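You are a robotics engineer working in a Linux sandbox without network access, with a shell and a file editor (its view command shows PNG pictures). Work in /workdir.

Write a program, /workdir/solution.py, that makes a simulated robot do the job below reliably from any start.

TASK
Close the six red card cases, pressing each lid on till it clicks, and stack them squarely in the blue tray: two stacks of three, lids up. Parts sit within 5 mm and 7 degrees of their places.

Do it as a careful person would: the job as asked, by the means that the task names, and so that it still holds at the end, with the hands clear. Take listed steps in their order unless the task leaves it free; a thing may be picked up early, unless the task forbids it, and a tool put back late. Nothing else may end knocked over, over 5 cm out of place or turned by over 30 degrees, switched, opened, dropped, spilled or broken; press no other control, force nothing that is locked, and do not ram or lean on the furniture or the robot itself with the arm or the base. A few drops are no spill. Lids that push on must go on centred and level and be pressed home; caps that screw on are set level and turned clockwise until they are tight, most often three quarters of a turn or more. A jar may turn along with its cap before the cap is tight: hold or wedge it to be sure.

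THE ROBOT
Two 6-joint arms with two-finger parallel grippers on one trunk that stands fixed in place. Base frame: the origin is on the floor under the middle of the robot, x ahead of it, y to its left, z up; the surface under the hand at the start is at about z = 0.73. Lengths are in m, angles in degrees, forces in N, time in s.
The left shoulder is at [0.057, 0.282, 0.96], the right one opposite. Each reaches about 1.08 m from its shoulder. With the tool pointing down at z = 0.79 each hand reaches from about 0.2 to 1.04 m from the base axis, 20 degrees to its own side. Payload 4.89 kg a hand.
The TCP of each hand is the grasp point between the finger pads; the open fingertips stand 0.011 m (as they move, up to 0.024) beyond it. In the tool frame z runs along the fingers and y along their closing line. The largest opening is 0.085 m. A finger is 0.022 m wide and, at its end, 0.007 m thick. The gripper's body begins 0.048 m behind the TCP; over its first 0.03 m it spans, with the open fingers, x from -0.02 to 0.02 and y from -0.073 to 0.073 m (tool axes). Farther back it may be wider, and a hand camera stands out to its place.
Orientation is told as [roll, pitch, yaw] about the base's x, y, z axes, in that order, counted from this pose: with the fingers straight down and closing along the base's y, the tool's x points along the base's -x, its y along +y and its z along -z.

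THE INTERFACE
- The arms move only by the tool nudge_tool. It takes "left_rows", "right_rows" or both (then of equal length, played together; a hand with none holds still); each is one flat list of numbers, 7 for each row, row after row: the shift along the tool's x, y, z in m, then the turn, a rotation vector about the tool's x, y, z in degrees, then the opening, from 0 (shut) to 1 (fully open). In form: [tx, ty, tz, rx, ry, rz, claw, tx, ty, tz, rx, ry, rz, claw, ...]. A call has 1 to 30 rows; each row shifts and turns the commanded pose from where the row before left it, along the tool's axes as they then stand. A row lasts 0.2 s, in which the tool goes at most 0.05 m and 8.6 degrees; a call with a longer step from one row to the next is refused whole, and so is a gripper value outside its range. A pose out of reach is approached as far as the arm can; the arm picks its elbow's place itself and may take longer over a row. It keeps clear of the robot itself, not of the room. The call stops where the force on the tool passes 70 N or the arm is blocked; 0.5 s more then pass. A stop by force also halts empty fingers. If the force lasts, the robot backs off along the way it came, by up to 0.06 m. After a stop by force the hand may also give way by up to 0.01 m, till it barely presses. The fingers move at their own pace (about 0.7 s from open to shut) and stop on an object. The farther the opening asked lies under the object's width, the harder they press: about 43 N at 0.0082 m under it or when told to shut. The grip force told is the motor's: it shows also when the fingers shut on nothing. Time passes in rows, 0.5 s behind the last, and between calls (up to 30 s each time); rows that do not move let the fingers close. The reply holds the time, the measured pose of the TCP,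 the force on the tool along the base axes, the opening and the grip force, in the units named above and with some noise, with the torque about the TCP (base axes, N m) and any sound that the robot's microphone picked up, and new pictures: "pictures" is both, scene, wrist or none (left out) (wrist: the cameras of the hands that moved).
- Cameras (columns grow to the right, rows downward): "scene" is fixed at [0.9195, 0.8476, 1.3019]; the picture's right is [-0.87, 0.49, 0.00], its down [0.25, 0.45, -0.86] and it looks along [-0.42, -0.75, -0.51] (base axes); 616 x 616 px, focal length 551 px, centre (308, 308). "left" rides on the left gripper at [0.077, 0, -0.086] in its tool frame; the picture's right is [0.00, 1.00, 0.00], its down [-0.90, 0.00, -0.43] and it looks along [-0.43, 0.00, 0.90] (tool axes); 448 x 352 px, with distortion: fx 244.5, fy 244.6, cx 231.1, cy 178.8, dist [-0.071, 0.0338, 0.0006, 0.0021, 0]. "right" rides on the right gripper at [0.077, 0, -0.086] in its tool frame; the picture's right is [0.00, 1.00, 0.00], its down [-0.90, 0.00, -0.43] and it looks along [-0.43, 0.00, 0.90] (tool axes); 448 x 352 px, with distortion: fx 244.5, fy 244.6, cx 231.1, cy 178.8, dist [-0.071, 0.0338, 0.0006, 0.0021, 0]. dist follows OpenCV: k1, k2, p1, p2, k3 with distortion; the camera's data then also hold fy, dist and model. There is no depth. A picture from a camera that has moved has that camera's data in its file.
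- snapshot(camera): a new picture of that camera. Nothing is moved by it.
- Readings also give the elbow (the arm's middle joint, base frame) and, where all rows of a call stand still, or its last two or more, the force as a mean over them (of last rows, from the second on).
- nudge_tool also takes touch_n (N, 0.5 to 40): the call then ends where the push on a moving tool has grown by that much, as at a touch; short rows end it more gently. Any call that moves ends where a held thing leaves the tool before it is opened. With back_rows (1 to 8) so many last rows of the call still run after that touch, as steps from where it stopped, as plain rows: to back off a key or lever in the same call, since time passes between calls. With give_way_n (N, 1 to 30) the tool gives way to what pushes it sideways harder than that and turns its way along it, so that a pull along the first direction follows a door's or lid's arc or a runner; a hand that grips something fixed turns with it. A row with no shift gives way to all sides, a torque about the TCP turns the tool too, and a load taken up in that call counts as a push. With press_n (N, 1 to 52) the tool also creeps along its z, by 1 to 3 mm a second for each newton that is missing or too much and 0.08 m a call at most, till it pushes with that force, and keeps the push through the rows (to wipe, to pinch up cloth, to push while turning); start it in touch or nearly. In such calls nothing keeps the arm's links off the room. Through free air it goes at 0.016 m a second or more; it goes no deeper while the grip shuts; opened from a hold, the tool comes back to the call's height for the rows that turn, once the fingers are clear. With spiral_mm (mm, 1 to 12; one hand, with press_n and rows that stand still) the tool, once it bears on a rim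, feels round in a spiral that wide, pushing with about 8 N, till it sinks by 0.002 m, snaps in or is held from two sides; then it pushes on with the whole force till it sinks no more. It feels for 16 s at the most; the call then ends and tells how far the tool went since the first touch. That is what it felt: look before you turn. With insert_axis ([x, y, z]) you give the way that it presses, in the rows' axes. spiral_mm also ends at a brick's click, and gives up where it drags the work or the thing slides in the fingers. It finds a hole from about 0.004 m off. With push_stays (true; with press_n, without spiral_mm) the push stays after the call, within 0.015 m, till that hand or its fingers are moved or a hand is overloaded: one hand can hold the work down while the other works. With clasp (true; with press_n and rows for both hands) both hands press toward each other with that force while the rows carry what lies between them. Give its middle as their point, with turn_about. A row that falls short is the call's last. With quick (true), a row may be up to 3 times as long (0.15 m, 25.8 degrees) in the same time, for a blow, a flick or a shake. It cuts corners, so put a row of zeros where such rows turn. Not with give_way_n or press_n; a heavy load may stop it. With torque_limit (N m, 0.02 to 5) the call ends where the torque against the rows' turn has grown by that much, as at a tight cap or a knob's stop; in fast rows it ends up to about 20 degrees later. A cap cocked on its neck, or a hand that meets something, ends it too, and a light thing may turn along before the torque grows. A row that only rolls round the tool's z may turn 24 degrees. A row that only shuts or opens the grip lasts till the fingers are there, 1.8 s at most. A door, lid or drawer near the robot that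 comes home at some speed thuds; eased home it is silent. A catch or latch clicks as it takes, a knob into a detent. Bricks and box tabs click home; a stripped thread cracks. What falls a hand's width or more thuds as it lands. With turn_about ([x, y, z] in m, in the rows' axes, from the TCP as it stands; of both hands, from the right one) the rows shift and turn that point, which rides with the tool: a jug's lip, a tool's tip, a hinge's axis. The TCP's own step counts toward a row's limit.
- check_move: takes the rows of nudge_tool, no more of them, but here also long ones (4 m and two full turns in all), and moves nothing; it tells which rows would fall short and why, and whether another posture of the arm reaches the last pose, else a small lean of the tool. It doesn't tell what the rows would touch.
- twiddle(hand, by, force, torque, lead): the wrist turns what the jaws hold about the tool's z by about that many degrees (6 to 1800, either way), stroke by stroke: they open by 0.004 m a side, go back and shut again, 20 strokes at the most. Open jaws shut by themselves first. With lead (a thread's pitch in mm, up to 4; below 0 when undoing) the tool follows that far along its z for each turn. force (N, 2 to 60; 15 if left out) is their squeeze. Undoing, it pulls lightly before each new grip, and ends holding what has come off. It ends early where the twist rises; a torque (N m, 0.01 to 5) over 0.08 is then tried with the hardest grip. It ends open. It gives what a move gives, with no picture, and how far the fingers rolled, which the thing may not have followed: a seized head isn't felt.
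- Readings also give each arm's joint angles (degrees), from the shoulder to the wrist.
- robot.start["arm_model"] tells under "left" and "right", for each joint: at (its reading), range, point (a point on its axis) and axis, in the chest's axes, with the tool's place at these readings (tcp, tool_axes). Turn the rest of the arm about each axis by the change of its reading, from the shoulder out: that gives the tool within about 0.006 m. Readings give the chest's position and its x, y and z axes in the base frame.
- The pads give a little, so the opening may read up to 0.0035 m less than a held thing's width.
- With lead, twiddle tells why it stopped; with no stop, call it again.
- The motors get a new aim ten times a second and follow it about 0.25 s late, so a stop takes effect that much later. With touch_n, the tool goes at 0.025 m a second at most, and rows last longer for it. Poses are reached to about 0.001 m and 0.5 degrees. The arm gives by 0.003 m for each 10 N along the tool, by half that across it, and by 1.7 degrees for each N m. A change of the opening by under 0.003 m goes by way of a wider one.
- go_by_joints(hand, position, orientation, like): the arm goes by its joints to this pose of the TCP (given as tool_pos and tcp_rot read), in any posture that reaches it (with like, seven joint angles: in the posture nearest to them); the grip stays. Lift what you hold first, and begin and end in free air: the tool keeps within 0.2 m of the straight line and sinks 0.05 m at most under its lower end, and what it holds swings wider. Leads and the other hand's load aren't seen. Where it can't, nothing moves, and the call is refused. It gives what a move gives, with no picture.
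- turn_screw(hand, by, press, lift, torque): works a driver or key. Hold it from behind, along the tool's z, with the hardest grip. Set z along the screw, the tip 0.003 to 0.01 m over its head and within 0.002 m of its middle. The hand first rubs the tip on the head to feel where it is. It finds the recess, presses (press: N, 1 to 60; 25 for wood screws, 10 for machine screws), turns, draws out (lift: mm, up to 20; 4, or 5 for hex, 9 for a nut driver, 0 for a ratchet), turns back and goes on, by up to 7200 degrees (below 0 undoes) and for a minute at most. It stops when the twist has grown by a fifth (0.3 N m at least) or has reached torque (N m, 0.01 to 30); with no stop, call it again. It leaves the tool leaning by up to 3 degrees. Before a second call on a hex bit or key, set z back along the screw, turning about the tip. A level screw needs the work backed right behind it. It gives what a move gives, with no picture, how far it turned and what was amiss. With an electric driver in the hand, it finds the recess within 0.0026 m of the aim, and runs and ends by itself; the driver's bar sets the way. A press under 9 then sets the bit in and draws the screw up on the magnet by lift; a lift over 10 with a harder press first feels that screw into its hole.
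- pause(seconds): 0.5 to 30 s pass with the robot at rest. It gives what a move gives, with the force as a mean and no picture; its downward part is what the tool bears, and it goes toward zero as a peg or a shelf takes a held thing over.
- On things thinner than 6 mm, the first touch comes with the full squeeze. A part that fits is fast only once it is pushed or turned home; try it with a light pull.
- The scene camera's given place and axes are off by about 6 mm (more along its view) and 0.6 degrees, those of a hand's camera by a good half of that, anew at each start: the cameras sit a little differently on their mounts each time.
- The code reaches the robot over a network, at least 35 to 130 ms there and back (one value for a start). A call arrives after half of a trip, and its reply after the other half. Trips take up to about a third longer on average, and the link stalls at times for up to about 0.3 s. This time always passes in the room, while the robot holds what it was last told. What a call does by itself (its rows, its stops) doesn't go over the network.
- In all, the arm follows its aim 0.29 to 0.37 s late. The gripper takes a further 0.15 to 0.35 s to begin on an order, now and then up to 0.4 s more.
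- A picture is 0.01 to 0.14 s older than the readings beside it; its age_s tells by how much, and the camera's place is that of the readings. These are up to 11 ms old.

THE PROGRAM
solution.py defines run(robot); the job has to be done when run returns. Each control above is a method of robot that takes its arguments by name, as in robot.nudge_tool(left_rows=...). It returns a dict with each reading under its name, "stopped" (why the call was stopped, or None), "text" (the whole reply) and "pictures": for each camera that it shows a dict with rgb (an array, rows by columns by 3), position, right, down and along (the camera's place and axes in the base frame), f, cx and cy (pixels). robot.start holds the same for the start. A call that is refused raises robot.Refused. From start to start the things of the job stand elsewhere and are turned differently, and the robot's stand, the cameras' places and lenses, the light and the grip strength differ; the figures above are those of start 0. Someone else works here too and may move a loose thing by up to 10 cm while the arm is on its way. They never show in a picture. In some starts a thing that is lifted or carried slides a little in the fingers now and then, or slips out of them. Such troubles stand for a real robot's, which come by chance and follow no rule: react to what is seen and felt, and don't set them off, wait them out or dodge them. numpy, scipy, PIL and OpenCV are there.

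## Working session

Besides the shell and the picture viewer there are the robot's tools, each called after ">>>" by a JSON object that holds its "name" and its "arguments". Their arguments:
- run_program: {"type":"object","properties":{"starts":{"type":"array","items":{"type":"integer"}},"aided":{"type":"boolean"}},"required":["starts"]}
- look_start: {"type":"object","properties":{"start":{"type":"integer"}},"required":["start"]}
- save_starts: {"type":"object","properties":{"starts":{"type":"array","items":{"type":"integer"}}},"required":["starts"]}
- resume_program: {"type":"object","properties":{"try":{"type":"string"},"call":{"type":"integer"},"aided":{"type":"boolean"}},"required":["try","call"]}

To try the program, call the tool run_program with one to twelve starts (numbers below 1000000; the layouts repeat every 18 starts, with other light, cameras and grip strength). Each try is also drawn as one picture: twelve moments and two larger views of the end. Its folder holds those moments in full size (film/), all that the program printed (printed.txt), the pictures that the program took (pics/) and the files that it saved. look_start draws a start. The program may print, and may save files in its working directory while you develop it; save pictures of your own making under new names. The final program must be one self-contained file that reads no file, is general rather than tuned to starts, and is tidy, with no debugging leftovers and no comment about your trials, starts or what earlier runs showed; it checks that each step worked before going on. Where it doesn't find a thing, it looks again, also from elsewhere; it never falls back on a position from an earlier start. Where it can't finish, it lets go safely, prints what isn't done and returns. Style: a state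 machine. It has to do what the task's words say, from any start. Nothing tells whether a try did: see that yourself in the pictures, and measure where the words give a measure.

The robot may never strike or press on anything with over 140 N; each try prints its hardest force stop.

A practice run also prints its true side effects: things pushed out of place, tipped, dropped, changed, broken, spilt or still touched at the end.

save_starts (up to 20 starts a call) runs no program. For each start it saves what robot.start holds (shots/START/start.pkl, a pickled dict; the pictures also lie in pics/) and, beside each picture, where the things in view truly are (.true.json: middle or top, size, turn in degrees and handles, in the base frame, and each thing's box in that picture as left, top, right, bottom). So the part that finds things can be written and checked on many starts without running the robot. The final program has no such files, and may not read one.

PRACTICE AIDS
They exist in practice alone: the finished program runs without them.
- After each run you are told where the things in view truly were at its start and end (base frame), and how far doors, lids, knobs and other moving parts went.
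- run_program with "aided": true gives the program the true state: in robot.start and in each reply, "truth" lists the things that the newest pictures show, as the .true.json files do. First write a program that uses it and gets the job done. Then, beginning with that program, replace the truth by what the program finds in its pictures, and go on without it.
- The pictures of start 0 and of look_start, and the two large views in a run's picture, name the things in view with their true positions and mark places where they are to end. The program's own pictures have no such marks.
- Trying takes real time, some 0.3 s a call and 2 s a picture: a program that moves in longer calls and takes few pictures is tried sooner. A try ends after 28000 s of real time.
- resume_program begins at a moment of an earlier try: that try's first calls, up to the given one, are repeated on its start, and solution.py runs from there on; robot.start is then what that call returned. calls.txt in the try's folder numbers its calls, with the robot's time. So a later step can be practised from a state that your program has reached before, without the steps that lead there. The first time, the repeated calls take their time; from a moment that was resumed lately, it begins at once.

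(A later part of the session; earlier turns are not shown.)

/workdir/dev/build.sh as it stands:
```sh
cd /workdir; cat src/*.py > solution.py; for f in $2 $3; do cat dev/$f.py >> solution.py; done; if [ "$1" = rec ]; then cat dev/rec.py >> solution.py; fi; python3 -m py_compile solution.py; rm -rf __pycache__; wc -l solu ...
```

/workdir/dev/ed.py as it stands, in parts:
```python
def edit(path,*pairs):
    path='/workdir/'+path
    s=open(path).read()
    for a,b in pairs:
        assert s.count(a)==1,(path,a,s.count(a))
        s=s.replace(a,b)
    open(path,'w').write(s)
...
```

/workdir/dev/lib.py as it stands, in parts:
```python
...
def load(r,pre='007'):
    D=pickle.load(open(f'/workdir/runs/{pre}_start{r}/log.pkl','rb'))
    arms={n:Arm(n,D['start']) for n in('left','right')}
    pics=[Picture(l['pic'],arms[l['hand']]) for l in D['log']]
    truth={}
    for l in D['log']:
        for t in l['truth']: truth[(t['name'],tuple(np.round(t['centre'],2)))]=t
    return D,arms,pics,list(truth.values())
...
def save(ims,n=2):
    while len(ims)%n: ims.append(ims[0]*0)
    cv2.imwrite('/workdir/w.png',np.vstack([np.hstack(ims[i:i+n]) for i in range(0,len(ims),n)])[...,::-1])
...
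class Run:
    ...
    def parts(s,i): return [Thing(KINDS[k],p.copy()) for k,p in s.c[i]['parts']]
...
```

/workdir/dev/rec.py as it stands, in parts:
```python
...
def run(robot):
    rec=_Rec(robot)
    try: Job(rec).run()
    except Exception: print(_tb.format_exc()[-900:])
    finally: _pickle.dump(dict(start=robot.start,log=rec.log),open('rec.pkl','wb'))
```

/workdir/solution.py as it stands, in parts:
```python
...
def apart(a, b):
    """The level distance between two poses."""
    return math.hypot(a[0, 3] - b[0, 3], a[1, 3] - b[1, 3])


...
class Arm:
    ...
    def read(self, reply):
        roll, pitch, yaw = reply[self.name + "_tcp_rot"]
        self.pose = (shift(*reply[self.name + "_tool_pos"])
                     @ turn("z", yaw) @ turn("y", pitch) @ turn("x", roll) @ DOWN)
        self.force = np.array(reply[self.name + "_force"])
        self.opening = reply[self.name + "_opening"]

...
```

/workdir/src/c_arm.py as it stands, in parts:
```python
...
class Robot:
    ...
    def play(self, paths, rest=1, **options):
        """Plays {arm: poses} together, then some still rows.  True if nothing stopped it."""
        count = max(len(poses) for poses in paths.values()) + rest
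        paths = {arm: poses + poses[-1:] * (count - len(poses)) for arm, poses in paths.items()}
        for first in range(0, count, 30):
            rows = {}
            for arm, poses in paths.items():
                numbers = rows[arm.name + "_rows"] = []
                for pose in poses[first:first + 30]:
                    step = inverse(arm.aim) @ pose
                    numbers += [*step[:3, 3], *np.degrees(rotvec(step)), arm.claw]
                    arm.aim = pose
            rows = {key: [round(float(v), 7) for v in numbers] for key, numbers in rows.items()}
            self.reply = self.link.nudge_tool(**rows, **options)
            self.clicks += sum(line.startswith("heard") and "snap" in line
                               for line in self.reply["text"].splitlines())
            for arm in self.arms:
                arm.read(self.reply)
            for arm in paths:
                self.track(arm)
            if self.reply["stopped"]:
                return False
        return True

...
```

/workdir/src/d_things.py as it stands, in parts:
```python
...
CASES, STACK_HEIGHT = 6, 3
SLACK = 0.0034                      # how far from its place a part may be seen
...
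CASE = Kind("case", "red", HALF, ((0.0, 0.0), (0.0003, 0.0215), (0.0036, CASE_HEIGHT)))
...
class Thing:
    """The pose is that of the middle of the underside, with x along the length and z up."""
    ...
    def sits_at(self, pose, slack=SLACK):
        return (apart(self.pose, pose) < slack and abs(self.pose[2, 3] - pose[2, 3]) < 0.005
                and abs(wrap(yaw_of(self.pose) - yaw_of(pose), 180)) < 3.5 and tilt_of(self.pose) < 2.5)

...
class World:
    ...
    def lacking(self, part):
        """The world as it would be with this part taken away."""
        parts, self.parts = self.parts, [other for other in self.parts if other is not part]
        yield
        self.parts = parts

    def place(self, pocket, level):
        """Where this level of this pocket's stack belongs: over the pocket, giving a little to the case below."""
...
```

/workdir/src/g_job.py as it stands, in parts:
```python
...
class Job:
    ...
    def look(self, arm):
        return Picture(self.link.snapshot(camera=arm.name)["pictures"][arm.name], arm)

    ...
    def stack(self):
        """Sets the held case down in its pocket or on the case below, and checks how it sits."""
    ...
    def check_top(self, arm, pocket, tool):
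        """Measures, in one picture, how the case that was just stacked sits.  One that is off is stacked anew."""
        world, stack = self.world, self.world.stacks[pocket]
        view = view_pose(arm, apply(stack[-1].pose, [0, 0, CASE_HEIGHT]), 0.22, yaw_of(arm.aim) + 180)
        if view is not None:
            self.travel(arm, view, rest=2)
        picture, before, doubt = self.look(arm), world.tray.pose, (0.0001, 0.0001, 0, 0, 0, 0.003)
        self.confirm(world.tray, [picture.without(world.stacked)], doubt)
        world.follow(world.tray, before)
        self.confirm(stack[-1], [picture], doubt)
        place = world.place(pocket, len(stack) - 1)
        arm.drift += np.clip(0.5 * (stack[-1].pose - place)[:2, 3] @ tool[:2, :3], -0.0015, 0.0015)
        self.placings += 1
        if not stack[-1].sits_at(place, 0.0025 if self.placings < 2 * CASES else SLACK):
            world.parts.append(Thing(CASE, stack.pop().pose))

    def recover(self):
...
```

View /workdir/w.png

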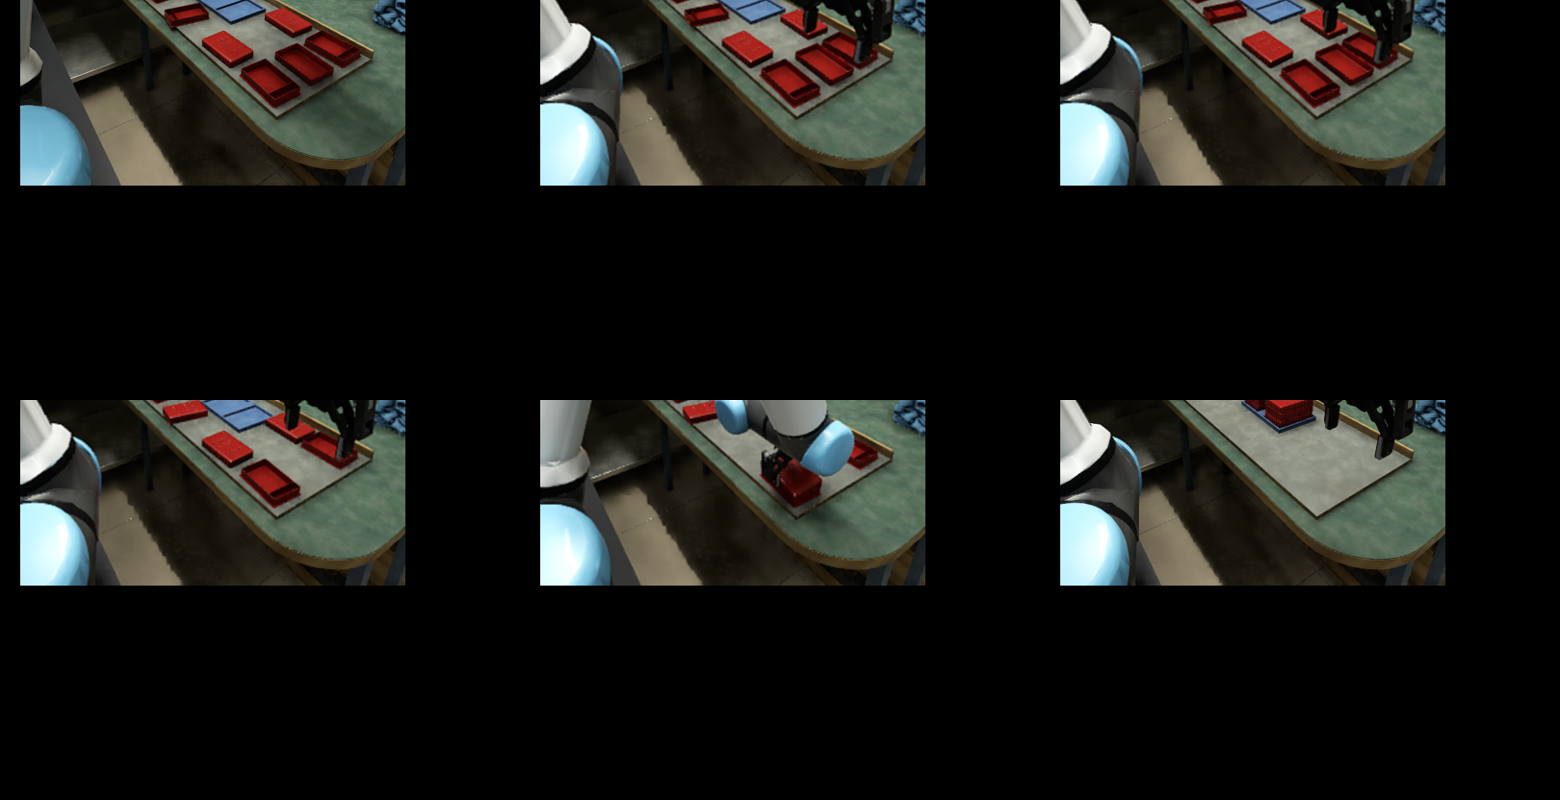

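```bash
cd /workdir && python - <<'EOF'
from PIL import Image
import glob
fs=sorted(glob.glob('runs/023_start183/film/*.png'))
sel=[fs[i] for i in (3,4,5,6,7,11)]
ims=[Image.open(f).convert('RGB') for f in sel]
W=Image.new('RGB',(3*520,2*400))
for i,im in enumerate(ims):
    W.paste(im.crop((200,120,500,350)).resize((520,400),Image.LANCZOS),((i%3)*520,(i//3)*400))
W.save('w.png')
EOF
awk '$2>155 && $2<290' runs/023_start183/calls.txt | tr '\n' ';' | sed 's/nudge_tool/n/g; s/snapshot/P/g'; ls runs/023_start183/pics | grep png | tr '\n' ' '
```

```text
81 155.1 s n;82 155.1 s P;83 156.6 s n;84 157.6 s n;85 158.7 s n;86 159.7 s n;87 162.4 s n;88 164.4 s n;89 166.9 s n;90 168.9 s n;91 171.5 s n;92 172.3 s n;93 173.4 s n;94 174.5 s n;95 177.2 s n;96 177.2 s P;97 178.3 s n;98 179.4 s n;99 183.6 s n;100 185.7 s n;101 186.7 s n;102 191.2 s n;103 195.4 s n;104 196.7 s n;105 196.8 s P;106 197.9 s n;107 200.5 s n;108 201.6 s n;109 202.6 s n;110 206.9 s n;111 208.7 s n;112 210.0 s n;113 211.1 s n;114 214.9 s n;115 218.8 s n;116 218.9 s P;117 220.7 s n;118 220.7 s P;119 222.2 s n;120 223.2 s n;121 224.3 s n;122 226.9 s n;123 228.8 s n;124 231.2 s n;125 233.1 s n;126 235.6 s n;127 237.7 s n;128 238.5 s n;129 239.8 s n;130 240.8 s n;131 244.6 s n;132 244.9 s P;133 246.0 s n;134 247.0 s n;135 248.1 s n;136 252.6 s n;137 254.6 s n;138 255.7 s n;139 261.6 s n;140 264.7 s n;141 266.0 s n;142 266.1 s P;143 267.2 s n;144 271.5 s n;145 273.3 s n;146 274.8 s n;147 275.8 s n;148 278.8 s n;149 282.0 s n;150 282.1 s P;151 283.9 s n;152 284.0 s P;153 286.4 s n;154 287.5 s n;155 288.5 s n;156 289.6 s n;000_left.png 000_right.png 000_scene.png 002_left.png 003_right.png 006_left.png 007_right.png 009_left.png 010_right.png 012_left.png 013_right.png 016_left.png 017_right.png 019_left.png 020_right.png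 023_left.png 024_right.png 026_left.png 027_right.png 031_left.png 040_left.png 043_left.png 051_left.png 055_right.png 063_right.png 066_right.png 074_right.png 078_left.png 085_left.png 088_left.png 097_left.png 099_left.png 115_left.png 126_right.png 139_right.png 141_right.png 157_right.png 169_left.png 178_left.png 180_left.png 190_left.png 191_right.png 193_left.png 194_right.png 196_left.png 197_right.png 199_left.png 200_right.png 202_left.png 203_right.png 206_left.png 207_right.png 209_left.png 210_right.png 213_left.png 222_left.png 224_left.png 240_right.png 248_right.png 250_right.png 264_right.png 272_right.png 274_right.png 282_right.png 290_left.png 291_right.png 293_left.png 294_right.png 296_left.png 297_right.png 299_left.png 300_right.png 302_left.png 303_right.png 305_left.png 306_right.png 308_left.png 309_right.png 313_right.png 318_right.png 322_left.png 330_left.png 332_left.png 347_left.png 363_right.png 371_right.png 373_right.png 387_right.png 394_right.png 397_right.png 404_right.png 406_right.png 416_right.png 418_right.png 426_right.png 428_right.png 435_right.png 437_right.png 445_right.png 447_right.png 456_right.png 458_right.png 469_right.png 472_left.png 480_left.png 482_left.png 490_left.png 493_right.png 502_right.png 504_right.png 513_right.png 515_right.png 523_right.png 525_right.png 534_right.png 537_left.png 543_left.png 545_left.png 555_left.png 558_left.png 564_left.png 566_left.png 575_left.png 577_left.png 578_right.png 580_left.png 581_right.png 583_left.png 584_right.png 586_left.png 587_right.png 589_left.png 590_right.png 593_left.png 594_right.png 596_left.png 597_right.png 
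```

View /workdir/w.png

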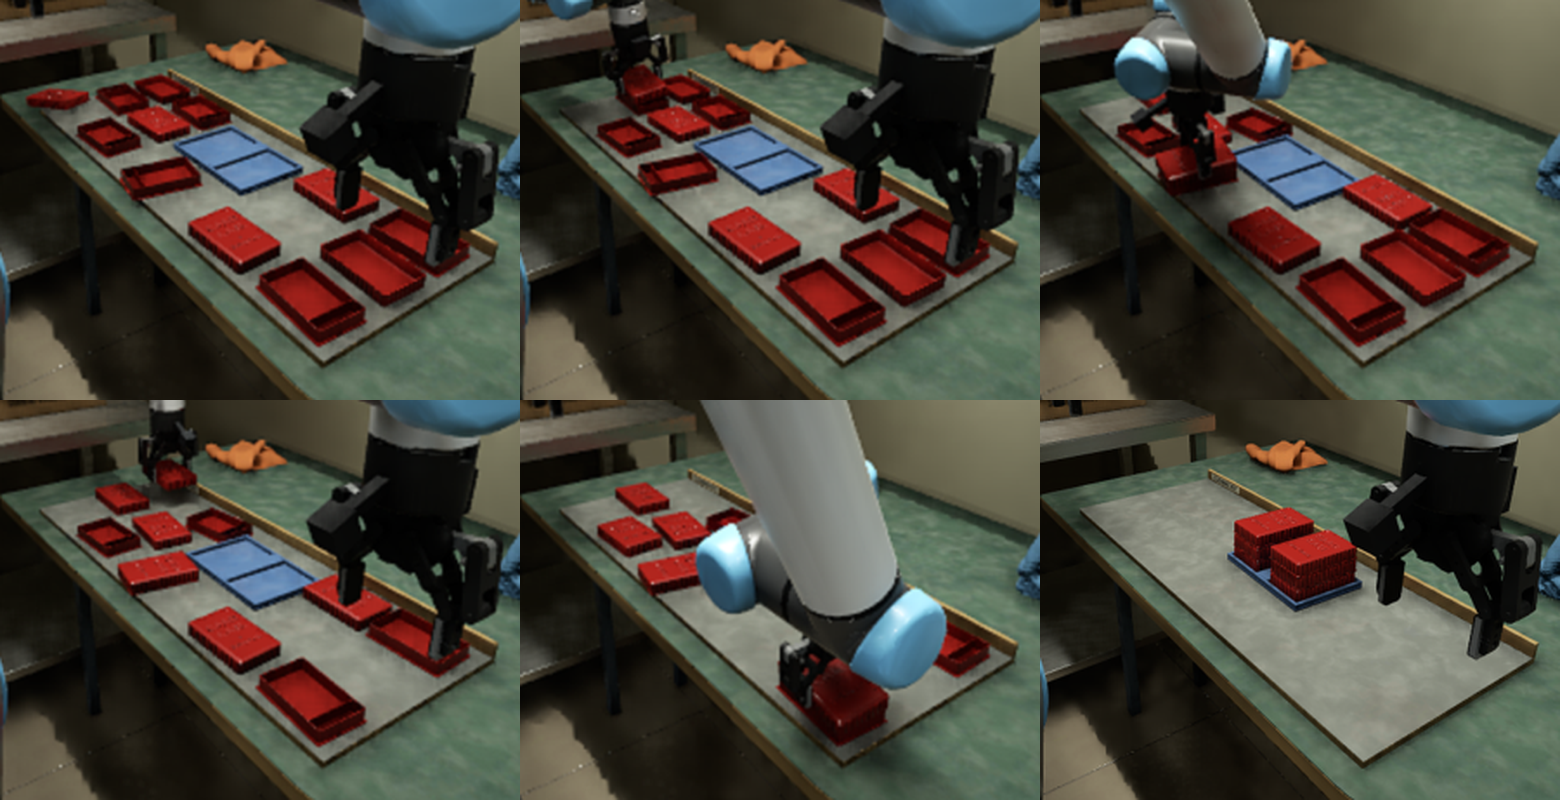

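```bash
cd /workdir && grep -n snapshot runs/023_start183/calls.txt | awk '{print $1,$2}' | sed 's/.*://' > /tmp/snaps.txt; ls runs/023_start183/pics | grep png | grep -v '^000' > /tmp/pn.txt; paste /tmp/snaps.txt /tmp/pn.txt | sed -n 24,36p; python - <<'EOF'
import json,glob
for f in sorted(glob.glob('/workdir/runs/023_start183/pics/*.json')):
    n=int(f.split('/')[-1][:3])
    if 70<=n<=145:
        d=json.load(open(f)); print(f.split('/')[-1],[round(v,3) for v in d['position']])
EOF
```

```text
61 117.9	074_right.png
64 124.8	078_left.png
70 136.2	085_left.png
72 140.5	088_left.png
80 153.3	097_left.png
82 155.1	099_left.png
96 177.2	115_left.png
105 196.8	126_right.png
116 218.9	139_right.png
118 220.7	141_right.png
132 244.9	157_right.png
142 266.1	169_left.png
150 282.1	178_left.png
074_right.json [0.748, -0.172, 0.902]
078_left.json [0.464, 0.128, 0.906]
085_left.json [0.47, 0.144, 0.904]
088_left.json [0.506, 0.637, 0.88]
097_left.json [0.649, 0.411, 0.897]
099_left.json [0.655, 0.516, 0.894]
115_left.json [0.755, 0.443, 0.926]
126_right.json [0.582, -0.002, 0.993]
139_right.json [0.6, 0.119, 0.893]
141_right.json [0.497, 0.138, 0.898]
```

```bash
cd /workdir && python - <<'EOF'
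from PIL import Image,ImageDraw
ns=['085_left','097_left','099_left','115_left','126_right','139_right']
W=Image.new('RGB',(3*448,2*352))
for i,n in enumerate(ns):
    im=Image.open(f'runs/023_start183/pics/{n}.png').convert('RGB'); ImageDraw.Draw(im).text((5,5),n,fill=(255,255,0))
    W.paste(im,((i%3)*448,(i//3)*352))
W.save('w.png')
EOF
```

```text
(no output)
```

View /workdir/w.png

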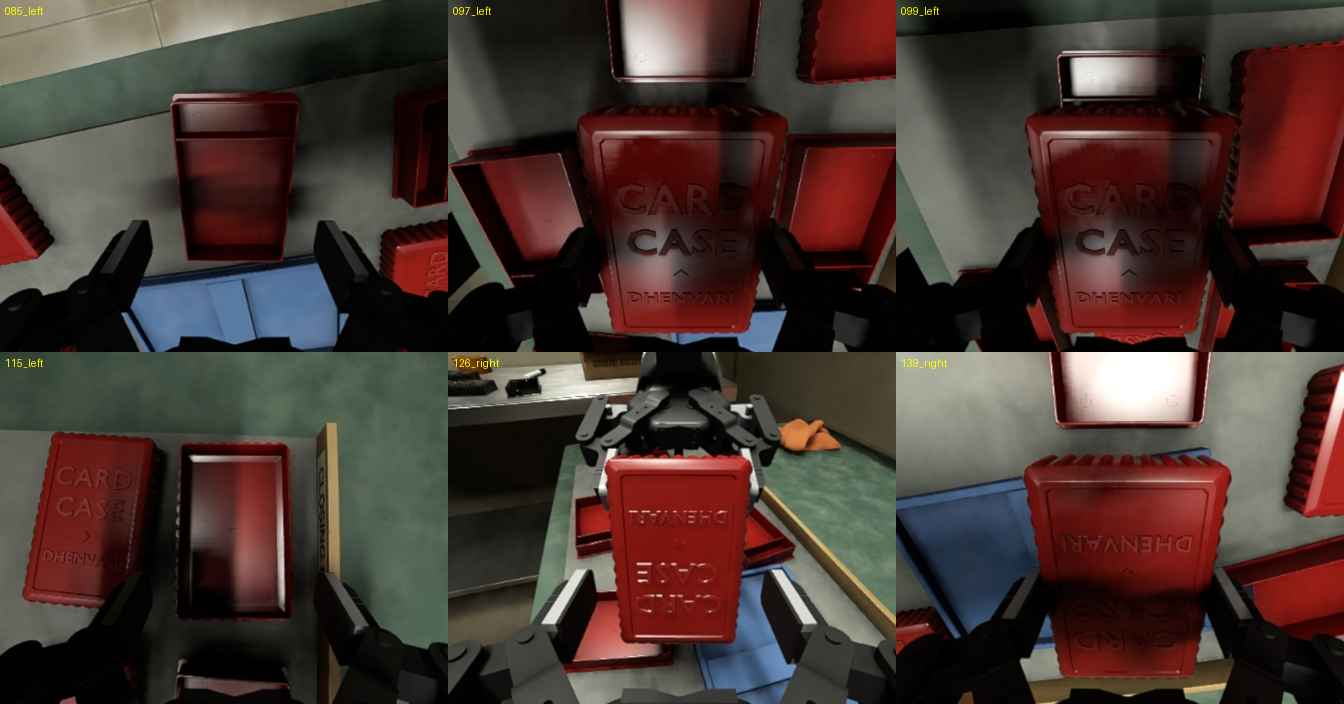

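>>> {"name": "run_program", "arguments": {"starts": [189,190,191,192,193,194,195,196,197], "aided": false}}

```text
start 189: the program ran to its end; ended at 733 s after 414 calls; force stops 0; side effects: none; picture: runs/024_start189/film.png
truly, at the start (base frame, m): red case base middle [0.641, 0.21, 0.753], turned -87.0 degrees; red case base middle [0.753, 0.367, 0.753], turned 87.0 degrees; red case base middle [0.866, 0.205, 0.753], turned -92.0 degrees; red case base middle [0.613, -0.403, 0.753], turned -1.0 degrees; red case base middle [0.754, -0.198, 0.753], turned 94.0 degrees; red case base middle [0.869, -0.298, 0.753], turned -97.0 degrees; red case lid middle [0.638, 0.367, 0.753], turned -92.0 degrees; red case lid middle [0.753, 0.208, 0.753], turned 92.0 degrees; red case lid middle [0.867, 0.365, 0.753], turned -88.0 degrees; red case lid middle [0.639, -0.198, 0.753], turned -88.0 degrees; red case lid middle [0.753, -0.357, 0.753], turned -93.0 degrees; red case lid middle [0.642, 0.045, 0.753], turned 157.0 degrees; closing kit board middle [0.758, 0.005, 0.748], turned -90.0 degrees; stacking tray middle [0.798, 0.005, 0.749], turned -90.0 degrees
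truly, at the end (base frame, m): red case base middle [0.798, 0.064, 0.759], turned 180.0 degrees; red case base middle [0.799, 0.063, 0.809], turned 0.0 degrees; red case base middle [0.799, 0.064, 0.784], turned 180.0 degrees; red case base middle [0.799, -0.053, 0.809], turned 179.0 degrees; red case base middle [0.797, -0.054, 0.784], turned 0.0 degrees; red case lid middle [0.798, 0.064, 0.762], turned 180.0 degrees; red case lid middle [0.799, 0.063, 0.812], turned 0.0 degrees; red case lid middle [0.798, -0.054, 0.762], turned -180.0 degrees; red case lid middle [0.799, -0.053, 0.812], turned -1.0 degrees; red case lid middle [0.799, 0.064, 0.787], turned 180.0 degrees; red case lid middle [0.797, -0.054, 0.787], turned -180.0 degrees; reject base with a missing corner middle [0.47, 0.71, 0.861], turned 98.0 degrees; ribbed case lid middle [0.32, 0.74, 0.864], turned -7.0 degrees; card case middle [0.32, 0.74, 0.861], turned -7.0 degrees
Done: six closed cases stand in the tray, in two stacks of three.

start 190: the program ran to its end; ended at 620 s after 348 calls; force stops 0; side effects: none; picture: runs/024_start190/film.png
truly, at the start (base frame, m): red case base middle [0.625, 0.243, 0.753], turned 99.0 degrees; red case base middle [0.753, 0.367, 0.753], turned 87.0 degrees; red case base middle [0.866, 0.205, 0.753], turned -92.0 degrees; red case base middle [0.64, -0.357, 0.753], turned -93.0 degrees; red case base middle [0.734, -0.2, 0.753], turned 117.0 degrees; red case base middle [0.866, -0.355, 0.753], turned -88.0 degrees; red case lid middle [0.618, 0.407, 0.753], turned -75.0 degrees; red case lid middle [0.753, 0.208, 0.753], turned 92.0 degrees; red case lid middle [0.867, 0.365, 0.753], turned -88.0 degrees; red case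 lid middle [0.594, -0.178, 0.753], turned 91.0 degrees; red case lid middle [0.753, -0.357, 0.753], turned -93.0 degrees; red case lid middle [0.868, -0.195, 0.753], turned 88.0 degrees; closing kit board middle [0.758, 0.005, 0.748], turned -90.0 degrees; stacking tray middle [0.798, 0.005, 0.749], turned -90.0 degrees
truly, at the end (base frame, m): red case base middle [0.799, 0.064, 0.759], turned 0.0 degrees; red case base middle [0.799, 0.064, 0.809], turned 0.0 degrees; red case base middle [0.799, 0.064, 0.784], turned 179.0 degrees; red case base middle [0.799, -0.052, 0.784], turned 0.0 degrees; red case base middle [0.799, -0.053, 0.809], turned 0.0 degrees; red case lid middle [0.799, 0.064, 0.812], turned 180.0 degrees; red case lid middle [0.799, 0.064, 0.762], turned 0.0 degrees; red case lid middle [0.798, -0.052, 0.762], turned 180.0 degrees; red case lid middle [0.799, -0.052, 0.787], turned 180.0 degrees; red case lid middle [0.799, 0.064, 0.787], turned 179.0 degrees; red case lid middle [0.799, -0.053, 0.812], turned 180.0 degrees
Done: six closed cases stand in the tray, in two stacks of three.

start 191: the program ran to its end; ended at 785 s after 424 calls; force stops 0; side effects: none; picture: runs/024_start191/film.png
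truly, at the start (base frame, m): red case base middle [0.769, 0.179, 0.753], turned 128.0 degrees; red case base middle [1.004, 0.222, 0.753], turned 42.0 degrees; red case base middle [0.969, 0.027, 0.753], turned -137.0 degrees; red case base middle [0.412, -0.21, 0.753], turned -138.0 degrees; red case base middle [0.627, -0.196, 0.753], turned -142.0 degrees; red case base middle [0.573, -0.369, 0.753], turned -133.0 degrees; red case lid middle [0.948, 0.356, 0.752], turned 58.0 degrees; red case lid middle [0.892, 0.109, 0.753], turned 47.0 degrees; red case lid middle [1.083, 0.14, 0.753], turned -133.0 degrees; red case lid middle [0.524, -0.097, 0.753], turned -133.0 degrees; red case lid middle [0.492, -0.29, 0.753], turned -138.0 degrees; red case lid middle [0.668, 0.056, 0.753], turned 147.0 degrees; stacking tray middle [0.78, -0.066, 0.749], turned -135.0 degrees; closing kit board middle [0.752, -0.038, 0.748], turned -135.0 degrees
truly, at the end (base frame, m): red case base middle [0.821, -0.025, 0.759], turned 135.0 degrees; red case base middle [0.821, -0.025, 0.784], turned 135.0 degrees; red case base middle [0.74, -0.109, 0.784], turned -45.0 degrees; red case base middle [0.821, -0.025, 0.809], turned -45.0 degrees; red case base middle [0.738, -0.108, 0.809], turned -45.0 degrees; red case lid middle [0.738, -0.108, 0.762], turned 135.0 degrees; red case lid middle [0.821, -0.025, 0.787], turned 135.0 degrees; red case lid middle [0.74, -0.109, 0.787], turned -45.0 degrees; red case lid middle [0.738, -0.108, 0.812], turned -45.0 degrees; red case lid middle [0.821, -0.025, 0.812], turned -45.0 degrees; red case lid middle [0.821, -0.025, 0.762], turned 135.0 degrees
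Done: six closed cases stand in the tray, in two stacks of three.

start 192: the program ran to its end; ended at 669 s after 357 calls; force stops 0; side effects: none; picture: runs/024_start192/film.png
truly, at the start (base frame, m): red case base middle [0.641, 0.21, 0.753], turned -87.0 degrees; red case base middle [0.753, 0.367, 0.753], turned 87.0 degrees; red case base middle [0.857, 0.21, 0.753], turned 98.0 degrees; red case base middle [0.62, -0.374, 0.753], turned 16.0 degrees; red case base middle [0.754, -0.198, 0.753], turned 94.0 degrees; red case base middle [0.866, -0.38, 0.753], turned -89.0 degrees; red case lid middle [0.638, 0.367, 0.753], turned -92.0 degrees; red case lid middle [0.634, 0.052, 0.753], turned -77.0 degrees; red case lid middle [0.867, 0.365, 0.753], turned -88.0 degrees; red case lid middle [0.624, -0.103, 0.753], turned 80.0 degrees; red case lid middle [0.753, -0.357, 0.753], turned -93.0 degrees; red case lid middle [0.868, -0.195, 0.753], turned 88.0 degrees; closing kit board middle [0.758, 0.005, 0.748], turned -90.0 degrees; stacking tray middle [0.798, 0.005, 0.749], turned -90.0 degrees
truly, at the end (base frame, m): red case base middle [0.799, 0.063, 0.759], turned 180.0 degrees; red case base middle [0.798, 0.063, 0.809], turned 0.0 degrees; red case base middle [0.799, 0.063, 0.784], turned 0.0 degrees; red case base middle [0.798, -0.053, 0.784], turned 180.0 degrees; red case base middle [0.799, -0.053, 0.809], turned 0.0 degrees; red case lid middle [0.798, 0.063, 0.812], turned 180.0 degrees; red case lid middle [0.799, 0.063, 0.762], turned 180.0 degrees; red case lid middle [0.8, -0.053, 0.762], turned 180.0 degrees; red case lid middle [0.799, -0.053, 0.812], turned 180.0 degrees; red case lid middle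 [0.799, 0.063, 0.787], turned -180.0 degrees; red case lid middle [0.798, -0.053, 0.787], turned -180.0 degrees; reject base with a missing corner middle [0.47, 0.71, 0.861], turned 98.0 degrees; ribbed case lid middle [0.32, 0.74, 0.864], turned -7.0 degrees
Done: six closed cases stand in the tray, in two stacks of three.

start 193: the program ran to its end; ended at 701 s after 385 calls; force stops 0; side effects: none; picture: runs/024_start193/film.png
truly, at the start (base frame, m): red case base middle [0.632, 0.198, 0.753], turned -107.0 degrees; red case base middle [0.753, 0.417, 0.753], turned 87.0 degrees; red case base middle [0.866, 0.255, 0.753], turned -92.0 degrees; red case base middle [0.64, -0.307, 0.753], turned -93.0 degrees; red case base middle [0.754, -0.148, 0.753], turned 94.0 degrees; red case base middle [0.866, -0.305, 0.753], turned -88.0 degrees; red case lid middle [0.627, 0.438, 0.753], turned -3.0 degrees; red case lid middle [0.753, 0.258, 0.753], turned 92.0 degrees; red case lid middle [0.867, 0.415, 0.753], turned -88.0 degrees; red case lid middle [0.639, -0.148, 0.753], turned -88.0 degrees; red case lid middle [0.753, -0.307, 0.753], turned -93.0 degrees; red case lid middle [0.868, -0.145, 0.753], turned 88.0 degrees; closing kit board middle [0.758, 0.055, 0.748], turned -90.0 degrees; stacking tray middle [0.798, 0.055, 0.749], turned -90.0 degrees
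truly, at the end (base frame, m): red case base middle [0.798, 0.113, 0.759], turned -180.0 degrees; red case base middle [0.799, 0.112, 0.809], turned 0.0 degrees; red case base middle [0.799, 0.113, 0.784], turned 179.0 degrees; red case base middle [0.797, -0.003, 0.784], turned -1.0 degrees; red case base middle [0.797, -0.003, 0.759], turned 180.0 degrees; red case base middle [0.797, -0.004, 0.809], turned 1.0 degrees; red case lid middle [0.799, 0.113, 0.787], turned 179.0 degrees; red case lid middle [0.799, 0.112, 0.812], turned 0.0 degrees; red case lid middle [0.797, -0.003, 0.762], turned 180.0 degrees; red case lid middle [0.797, -0.003, 0.787], turned 0.0 degrees; red case lid middle [0.798, 0.113, 0.762], turned 180.0 degrees; red case lid middle [0.797, -0.004, 0.812], turned -179.0 degrees; reject base with a missing corner middle [0.47, 0.76, 0.861], turned 98.0 degrees; ribbed case lid middle [0.32, 0.79, 0.864], turned -7.0 degrees; card case middle [0.32, 0.79, 0.861], turned -7.0 degrees
CLOSE: the lid is no longer held as it was taken
Done: six closed cases stand in the tray, in two stacks of three.

start 194: the program ran to its end; ended at 731 s after 400 calls; force stops 0; side effects: none; picture: runs/024_start194/film.png
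truly, at the start (base frame, m): red case base middle [0.626, 0.236, 0.753], turned 165.0 degrees; red case base middle [0.753, 0.417, 0.753], turned 87.0 degrees; red case base middle [0.866, 0.255, 0.753], turned -92.0 degrees; red case base middle [0.64, -0.307, 0.753], turned -93.0 degrees; red case base middle [0.754, -0.148, 0.753], turned 94.0 degrees; red case base middle [0.866, -0.305, 0.753], turned -88.0 degrees; red case lid middle [0.638, 0.417, 0.753], turned -92.0 degrees; red case lid middle [0.753, 0.258, 0.753], turned 92.0 degrees; red case lid middle [0.867, 0.415, 0.753], turned -88.0 degrees; red case lid middle [0.605, 0.095, 0.753], turned 98.0 degrees; red case lid middle [0.753, -0.307, 0.753], turned -93.0 degrees; red case lid middle [0.868, -0.145, 0.753], turned 88.0 degrees; closing kit board middle [0.758, 0.055, 0.748], turned -90.0 degrees; stacking tray middle [0.798, 0.055, 0.749], turned -90.0 degrees; reject base with a missing corner middle [0.47, 0.76, 0.861], turned 98.0 degrees
truly, at the end (base frame, m): red case base middle [0.799, 0.113, 0.759], turned 0.0 degrees; red case base middle [0.797, 0.113, 0.809], turned 0.0 degrees; red case base middle [0.8, 0.113, 0.784], turned 180.0 degrees; red case base middle [0.798, -0.004, 0.784], turned 0.0 degrees; red case base middle [0.799, -0.003, 0.759], turned -180.0 degrees; red case base middle [0.799, -0.003, 0.809], turned 0.0 degrees; red case lid middle [0.797, 0.113, 0.812], turned -180.0 degrees; red case lid middle [0.799, 0.113, 0.762], turned 0.0 degrees; red case lid middle [0.799, -0.003, 0.762], turned -180.0 degrees; red case lid middle [0.798, -0.004, 0.787], turned -180.0 degrees; red case lid middle [0.8, 0.113, 0.787], turned 180.0 degrees; red case lid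 middle [0.799, -0.003, 0.812], turned 180.0 degrees; reject base with a missing corner middle [0.47, 0.76, 0.861], turned 98.0 degrees
CLOSE: the lid slipped out of the right hand
Done: six closed cases stand in the tray, in two stacks of three.

start 195: the program ran to its end; ended at 839 s after 460 calls; force stops 0; side effects: none; picture: runs/024_start195/film.png
truly, at the start (base frame, m): red case base middle [0.673, 0.232, 0.753], turned -115.0 degrees; red case base middle [0.794, 0.531, 0.753], turned -101.0 degrees; red case base middle [0.916, 0.305, 0.753], turned -92.0 degrees; red case base middle [0.677, -0.35, 0.751], turned -119.0 degrees; red case base middle [0.804, -0.098, 0.753], turned 94.0 degrees; red case base middle [0.916, -0.255, 0.753], turned -88.0 degrees; red case lid middle [0.659, 0.563, 0.749], turned 103.0 degrees; red case lid middle [0.803, 0.308, 0.753], turned 92.0 degrees; red case lid middle [0.917, 0.465, 0.753], turned -88.0 degrees; red case lid middle [0.675, -0.056, 0.753], turned -163.0 degrees; red case lid middle [0.803, -0.257, 0.753], turned -93.0 degrees; red case lid middle [0.918, -0.095, 0.753], turned 88.0 degrees; closing kit board middle [0.808, 0.105, 0.748], turned -90.0 degrees
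truly, at the end (base frame, m): red case base middle [0.848, 0.163, 0.759], turned -180.0 degrees; red case base middle [0.848, 0.047, 0.784], turned -180.0 degrees; red case base middle [0.847, 0.046, 0.809], turned -180.0 degrees; red case base middle [0.848, 0.163, 0.784], turned 180.0 degrees; red case base middle [0.85, 0.162, 0.809], turned 0.0 degrees; red case lid middle [0.848, 0.047, 0.787], turned 0.0 degrees; red case lid middle [0.847, 0.046, 0.812], turned 1.0 degrees; red case lid middle [0.848, 0.163, 0.787], turned 180.0 degrees; red case lid middle [0.85, 0.162, 0.812], turned 0.0 degrees; red case lid middle [0.848, 0.163, 0.762], turned -180.0 degrees; red case lid middle [0.847, 0.046, 0.762], turned 180.0 degrees; reject base with a missing corner middle [0.52, 0.81, 0.861], turned 98.0 degrees; ribbed case lid middle [0.37, 0.84, 0.864], turned -7.0 degrees
Done: six closed cases stand in the tray, in two stacks of three.

start 196: the program ran to its end; ended at 785 s after 440 calls; force stops 0; side effects: none; picture: runs/024_start196/film.png
truly, at the start (base frame, m): red case base middle [0.741, 0.21, 0.753], turned -87.0 degrees; red case base middle [0.853, 0.367, 0.753], turned 87.0 degrees; red case base middle [0.966, 0.205, 0.753], turned -92.0 degrees; red case base middle [0.74, -0.357, 0.753], turned -93.0 degrees; red case base middle [0.87, -0.202, 0.753], turned 112.0 degrees; red case base middle [0.966, -0.355, 0.753], turned -88.0 degrees; red case lid middle [0.738, 0.367, 0.753], turned -92.0 degrees; red case lid middle [0.853, 0.208, 0.753], turned 92.0 degrees; red case lid middle [0.967, 0.365, 0.753], turned -88.0 degrees; red case lid middle [0.739, -0.198, 0.753], turned -88.0 degrees; red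 case lid middle [0.853, -0.357, 0.753], turned -93.0 degrees; red case lid middle [0.735, -0.048, 0.753], turned -94.0 degrees
truly, at the end (base frame, m): red case base middle [0.9, 0.063, 0.784], turned -180.0 degrees; red case base middle [0.899, 0.063, 0.809], turned 0.0 degrees; red case base middle [0.898, 0.062, 0.759], turned -180.0 degrees; red case base middle [0.897, -0.051, 0.784], turned 0.0 degrees; red case base middle [0.899, -0.053, 0.809], turned 0.0 degrees; red case lid middle [0.899, 0.063, 0.812], turned -180.0 degrees; red case lid middle [0.898, 0.062, 0.762], turned 0.0 degrees; red case lid middle [0.899, -0.053, 0.812], turned 0.0 degrees; red case lid middle [0.897, -0.051, 0.787], turned 0.0 degrees; red case lid middle [0.9, 0.063, 0.787], turned -180.0 degrees; red case lid middle [0.897, -0.052, 0.762], turned 0.0 degrees
Done: six closed cases stand in the tray, in two stacks of three.

start 197: the program ran to its end; ended at 711 s after 409 calls; force stops 0; side effects: none; picture: runs/024_start197/film.png
truly, at the start (base frame, m): red case base middle [0.629, 0.193, 0.753], turned 103.0 degrees; red case base middle [0.747, 0.487, 0.753], turned -90.0 degrees; red case base middle [0.866, 0.255, 0.753], turned -92.0 degrees; red case base middle [0.614, -0.373, 0.753], turned -92.0 degrees; red case base middle [0.754, -0.148, 0.753], turned 94.0 degrees; red case base middle [0.866, -0.305, 0.753], turned -88.0 degrees; red case lid middle [0.618, 0.378, 0.753], turned 59.0 degrees; red case lid middle [0.753, 0.258, 0.753], turned 92.0 degrees; red case lid middle [0.867, 0.415, 0.753], turned -88.0 degrees; red case lid middle [0.639, -0.148, 0.753], turned -88.0 degrees; red case lid middle [0.753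, -0.307, 0.753], turned -93.0 degrees; red case lid middle [0.868, -0.145, 0.753], turned 88.0 degrees; closing kit board middle [0.758, 0.055, 0.748], turned -90.0 degrees; stacking tray middle [0.798, 0.055, 0.749], turned -90.0 degrees
truly, at the end (base frame, m): red case base middle [0.799, 0.114, 0.784], turned 0.0 degrees; red case base middle [0.798, 0.113, 0.759], turned -180.0 degrees; red case base middle [0.798, -0.003, 0.784], turned -180.0 degrees; red case base middle [0.798, -0.003, 0.809], turned -180.0 degrees; red case base middle [0.8, 0.114, 0.809], turned 0.0 degrees; red case lid middle [0.798, -0.002, 0.762], turned 0.0 degrees; red case lid middle [0.799, 0.114, 0.787], turned 0.0 degrees; red case lid middle [0.798, -0.003, 0.812], turned 0.0 degrees; red case lid middle [0.798, -0.003, 0.787], turned -179.0 degrees; red case lid middle [0.798, 0.113, 0.762], turned -180.0 degrees; red case lid middle [0.8, 0.114, 0.812], turned 180.0 degrees; reject base with a missing corner middle [0.47, 0.76, 0.861], turned 98.0 degrees; ribbed case lid middle [0.32, 0.79, 0.864], turned -7.0 degrees; card case middle [0.32, 0.79, 0.861], turned -7.0 degrees
PICK: the upturned lid is not where it was
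Done: six closed cases stand in the tray, in two stacks of three.
```

View /workdir/runs/024_start194/film.png

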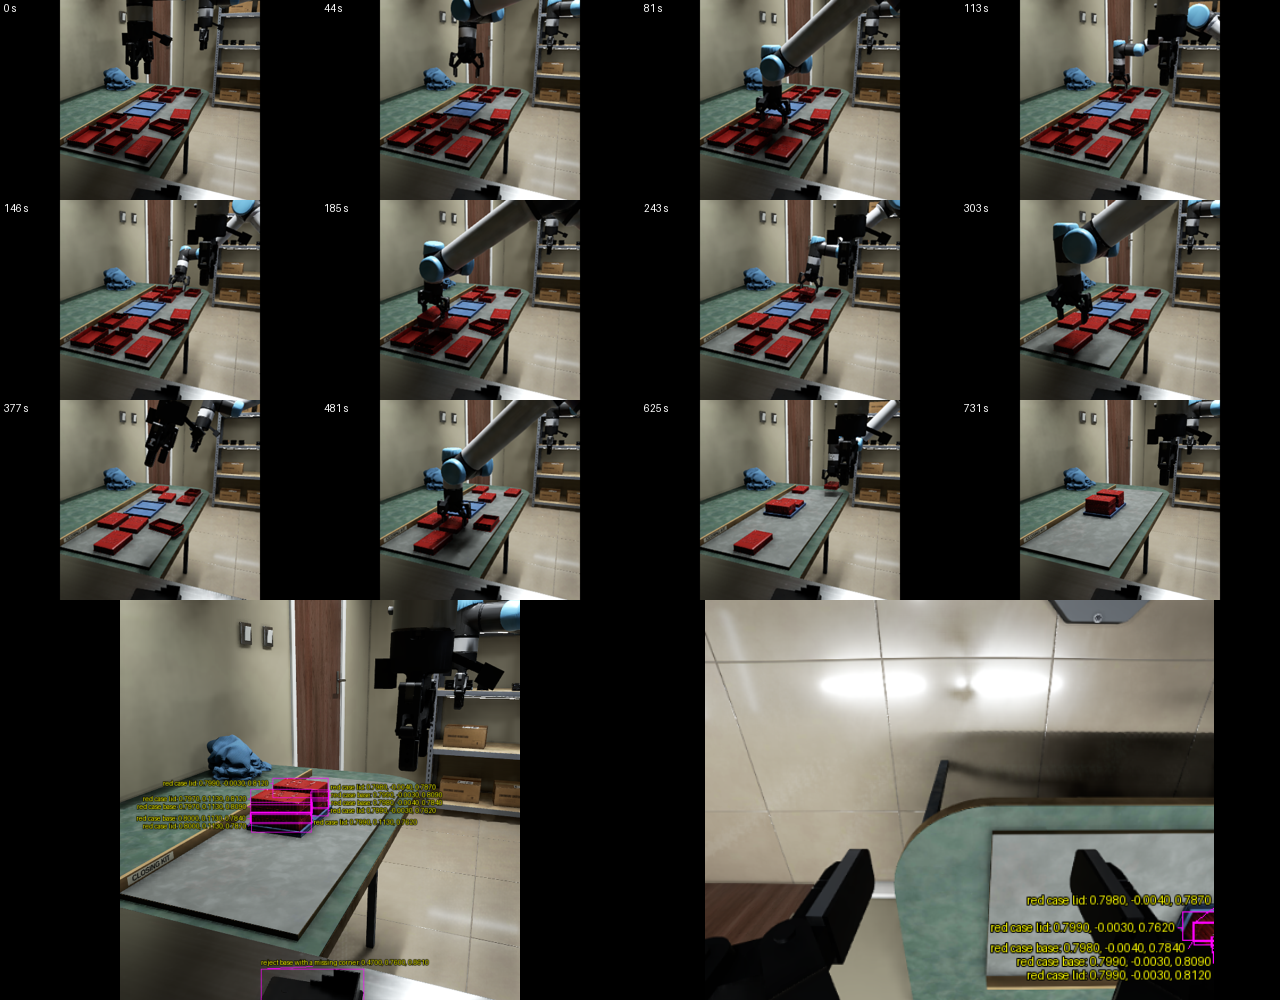

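View /workdir/runs/023_start185/film.png

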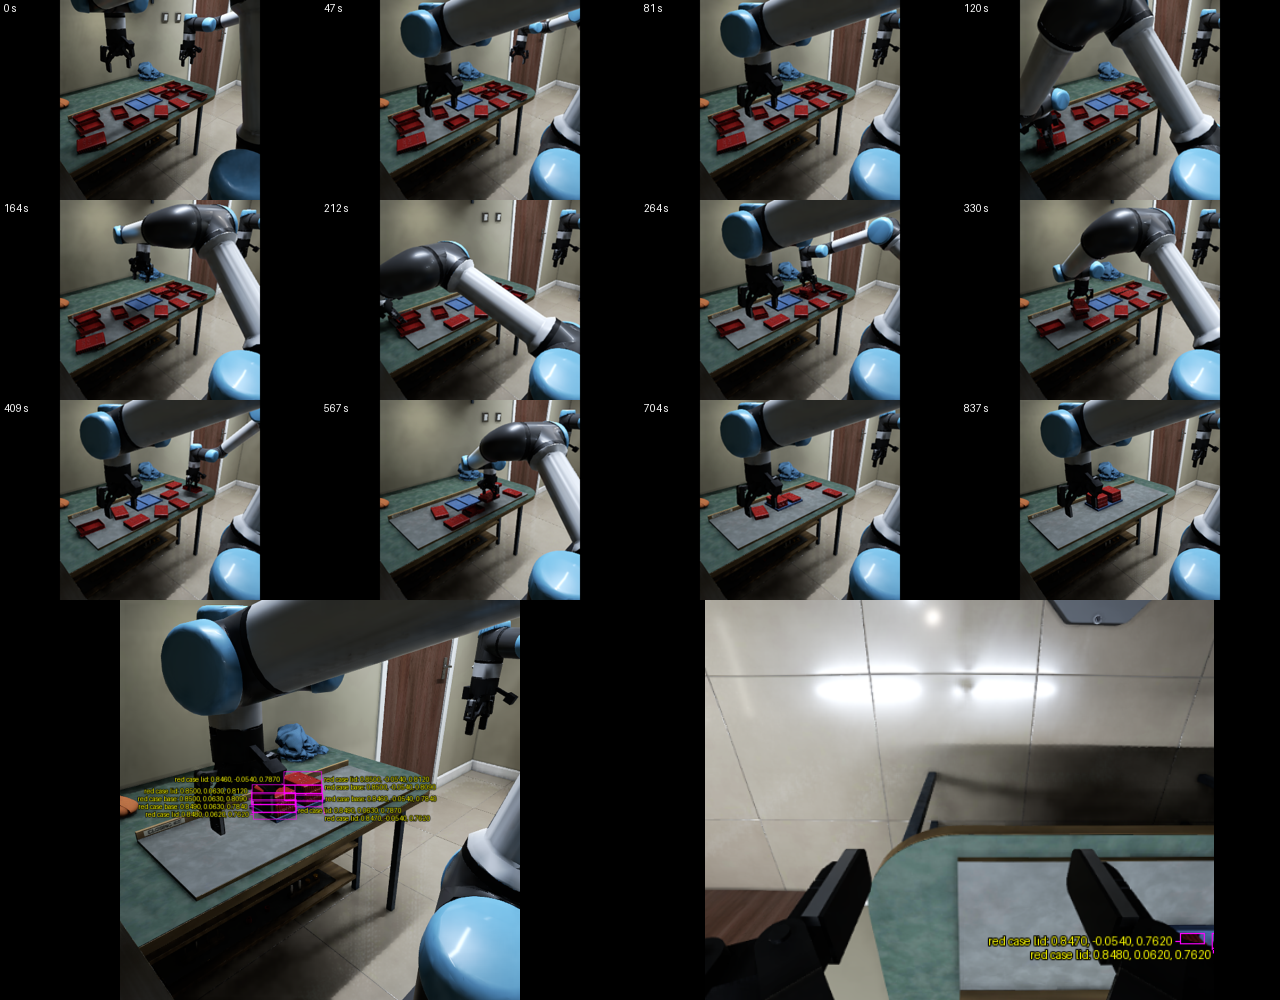

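```bash
cd /workdir && cp -r src /tmp/src_024 && cp solution.py /tmp/solution_024.py && cat > /tmp/t2.py <<'EOF'
exec(open('/workdir/dev/ed.py').read())
edit('src/g_job.py',
('''        if not stack[-1].sits_at(place, 0.0025 if self.placings < 2 * CASES else SLACK):
            world.parts.append(Thing(CASE, stack.pop().pose))
''','''        slack = 0.0025 if self.placings < 2 * CASES else SLACK
        step = apart(stack[-1].pose, stack[-2].pose) if len(stack) > 1 else 0.0
        if not stack[-1].sits_at(place, slack) or step > slack + 0.0006:
            world.parts.append(Thing(CASE, stack.pop().pose))
'''))
edit('src/d_things.py',
('''        yield
        self.parts = parts
''','''        try:
            yield
        finally:
            self.parts = parts
'''))
EOF
python /tmp/t2.py; cat dev/rec.py; cat dev/logs.sh; sed -n 1,60p dev/c1.py
```

```text
import pickle as _pickle, traceback as _tb, time as _time
class _Rec:
    def __init__(s, r): s.r=r; s.start=r.start; s.Refused=r.Refused; s.log=[]; s.t0=_time.time()
    def __getattr__(s, name):
        def call(**kw):
            if len(s.log)>1300 or _time.time()-s.t0>3000: raise RuntimeError('practice limit')
            try: rep=getattr(s.r,name)(**kw)
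            except s.r.Refused as e:
                s.log.append((name,kw,str(e))); raise
            keep=dict(rep); keep['pictures']={c:dict(p,rgb=cv2.imencode('.png',p['rgb'])[1]) for c,p in (rep.get('pictures') or {}).items()}
            s.log.append((name,kw,keep)); return rep
        return call
def run(robot):
    rec=_Rec(robot)
    try: Job(rec).run()
    except Exception: print(_tb.format_exc()[-900:])
    finally: _pickle.dump(dict(start=robot.start,log=rec.log),open('rec.pkl','wb'))
# logs.sh PATTERN : replays tries two at a time; per-call logs to /tmp/lNN.txt, checks to chk.pkl
cd /workdir; export OMP_NUM_THREADS=1
for p in "$@"; do ls -d runs/$p; done | sed 's/runs.//' | xargs -P2 -I{} timeout 900 python3 dev/c1.py {}
# replay runs with their own code; keep every close check and every survey with its pictures and the truth.  RUN[:last call]
import sys; sys.path.insert(0,'/workdir/dev')
from rp import *
import numpy as np, pickle, re
np.set_printoptions(precision=1,suppress=True,linewidth=200,floatmode='fixed')
for spec in sys.argv[1:]:
    run,_,stop=spec.partition(':')
    LOG=open(f"/tmp/l{run.split('start')[1]}.txt",'w',buffering=1); G=setup(run); out=[]; last={}; truth={}
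    def hook(i,name,kw,rep):
        if name=='snapshot': last['i']=i; print(i,where(),'pic',kw['camera'],file=LOG)
        else:
            for a in job.robot.arms:
                if a.name+'_rows' in kw:
                    p=np.array(rep[a.name+'_tool_pos'])*1000
                    print(i,where(),a.name[0],len(kw[a.name+'_rows'])//7,'t',rep['time'],p,'err',p-a.aim[:3,3]*1000,'F',np.array(rep[a.name+'_force']),'T',[round(x,2) for x in rep[a.name+'_wrist_torque']],rep[a.name+'_opening'],re.sub('stopped in row|the commanded.*| hand|the force on the tool','',rep['stopped'] or '')[:60],*[l for l in rep['text'].split('\n') if l.startswith('heard')],file=LOG)
        if stop and i>int(stop): raise End
    P=G['Picture']; init=P.__init__
    def pinit(s,shot,arm): init(s,shot,arm); s.i=last['i']
    P.__init__=pinit
    J=G['Job']
    def things(L): return [(t.kind.name,t.pose.copy()) for t in L]
    def state(s): return dict(mounts={x.name:x.mount.copy() for x in s.robot.arms},parts=things(s.world.parts),stacked=things(s.world.stacked),stacks=[things(k) for k in s.world.stacks],
        fallen=things(getattr(s.world,'fallen',[])),closed=getattr(s.world,'closed',0),fixtures=things([s.world.tray,s.world.rail]),loads=things([l.part for l in s.loads.values()]))
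    def wrapm(name,desc):
        f=getattr(J,name)
        def g(s,*a):
            rec=dict(what=name,where=where(),ok=False,**state(s),**desc(s,*a)); out.append(rec)
            try: r=f(s,*a); rec['ok']=True
            finally: rec['after']={k:v for k,v in desc(s,*a).items() if k!='pics'}
            return r
        setattr(J,name,g)
    pics=lambda L:[(p.i,p.arm.name,np.packbits(p.clear>0)) for p in L]
    wrapm('confirm',lambda s,t,L,*a:dict(thing=things([t])[0],pics=pics(L)))
    wrapm('look_in_hand',lambda s,arm,p:dict(thing=things([s.loads[arm].part])[0],pics=pics([p] if not isinstance(p,list) else p)))
    wrapm('find_fixtures',lambda s,L:dict(pics=pics(L),calibrated=s.calibrated))
    link=Replay(run,hook); job=J(link); G['print']=lambda *a:print('   >>',link.i-1,*a,file=LOG)
    try: job.run()
    except (End,AssertionError) as e: print('   >> END',repr(e),file=LOG)
    pickle.dump(out,open(f'/workdir/runs/{run}/chk.pkl','wb'))
```

```bash
cd /workdir && sh dev/build.sh rec
```

```text
1906 solution.py
```

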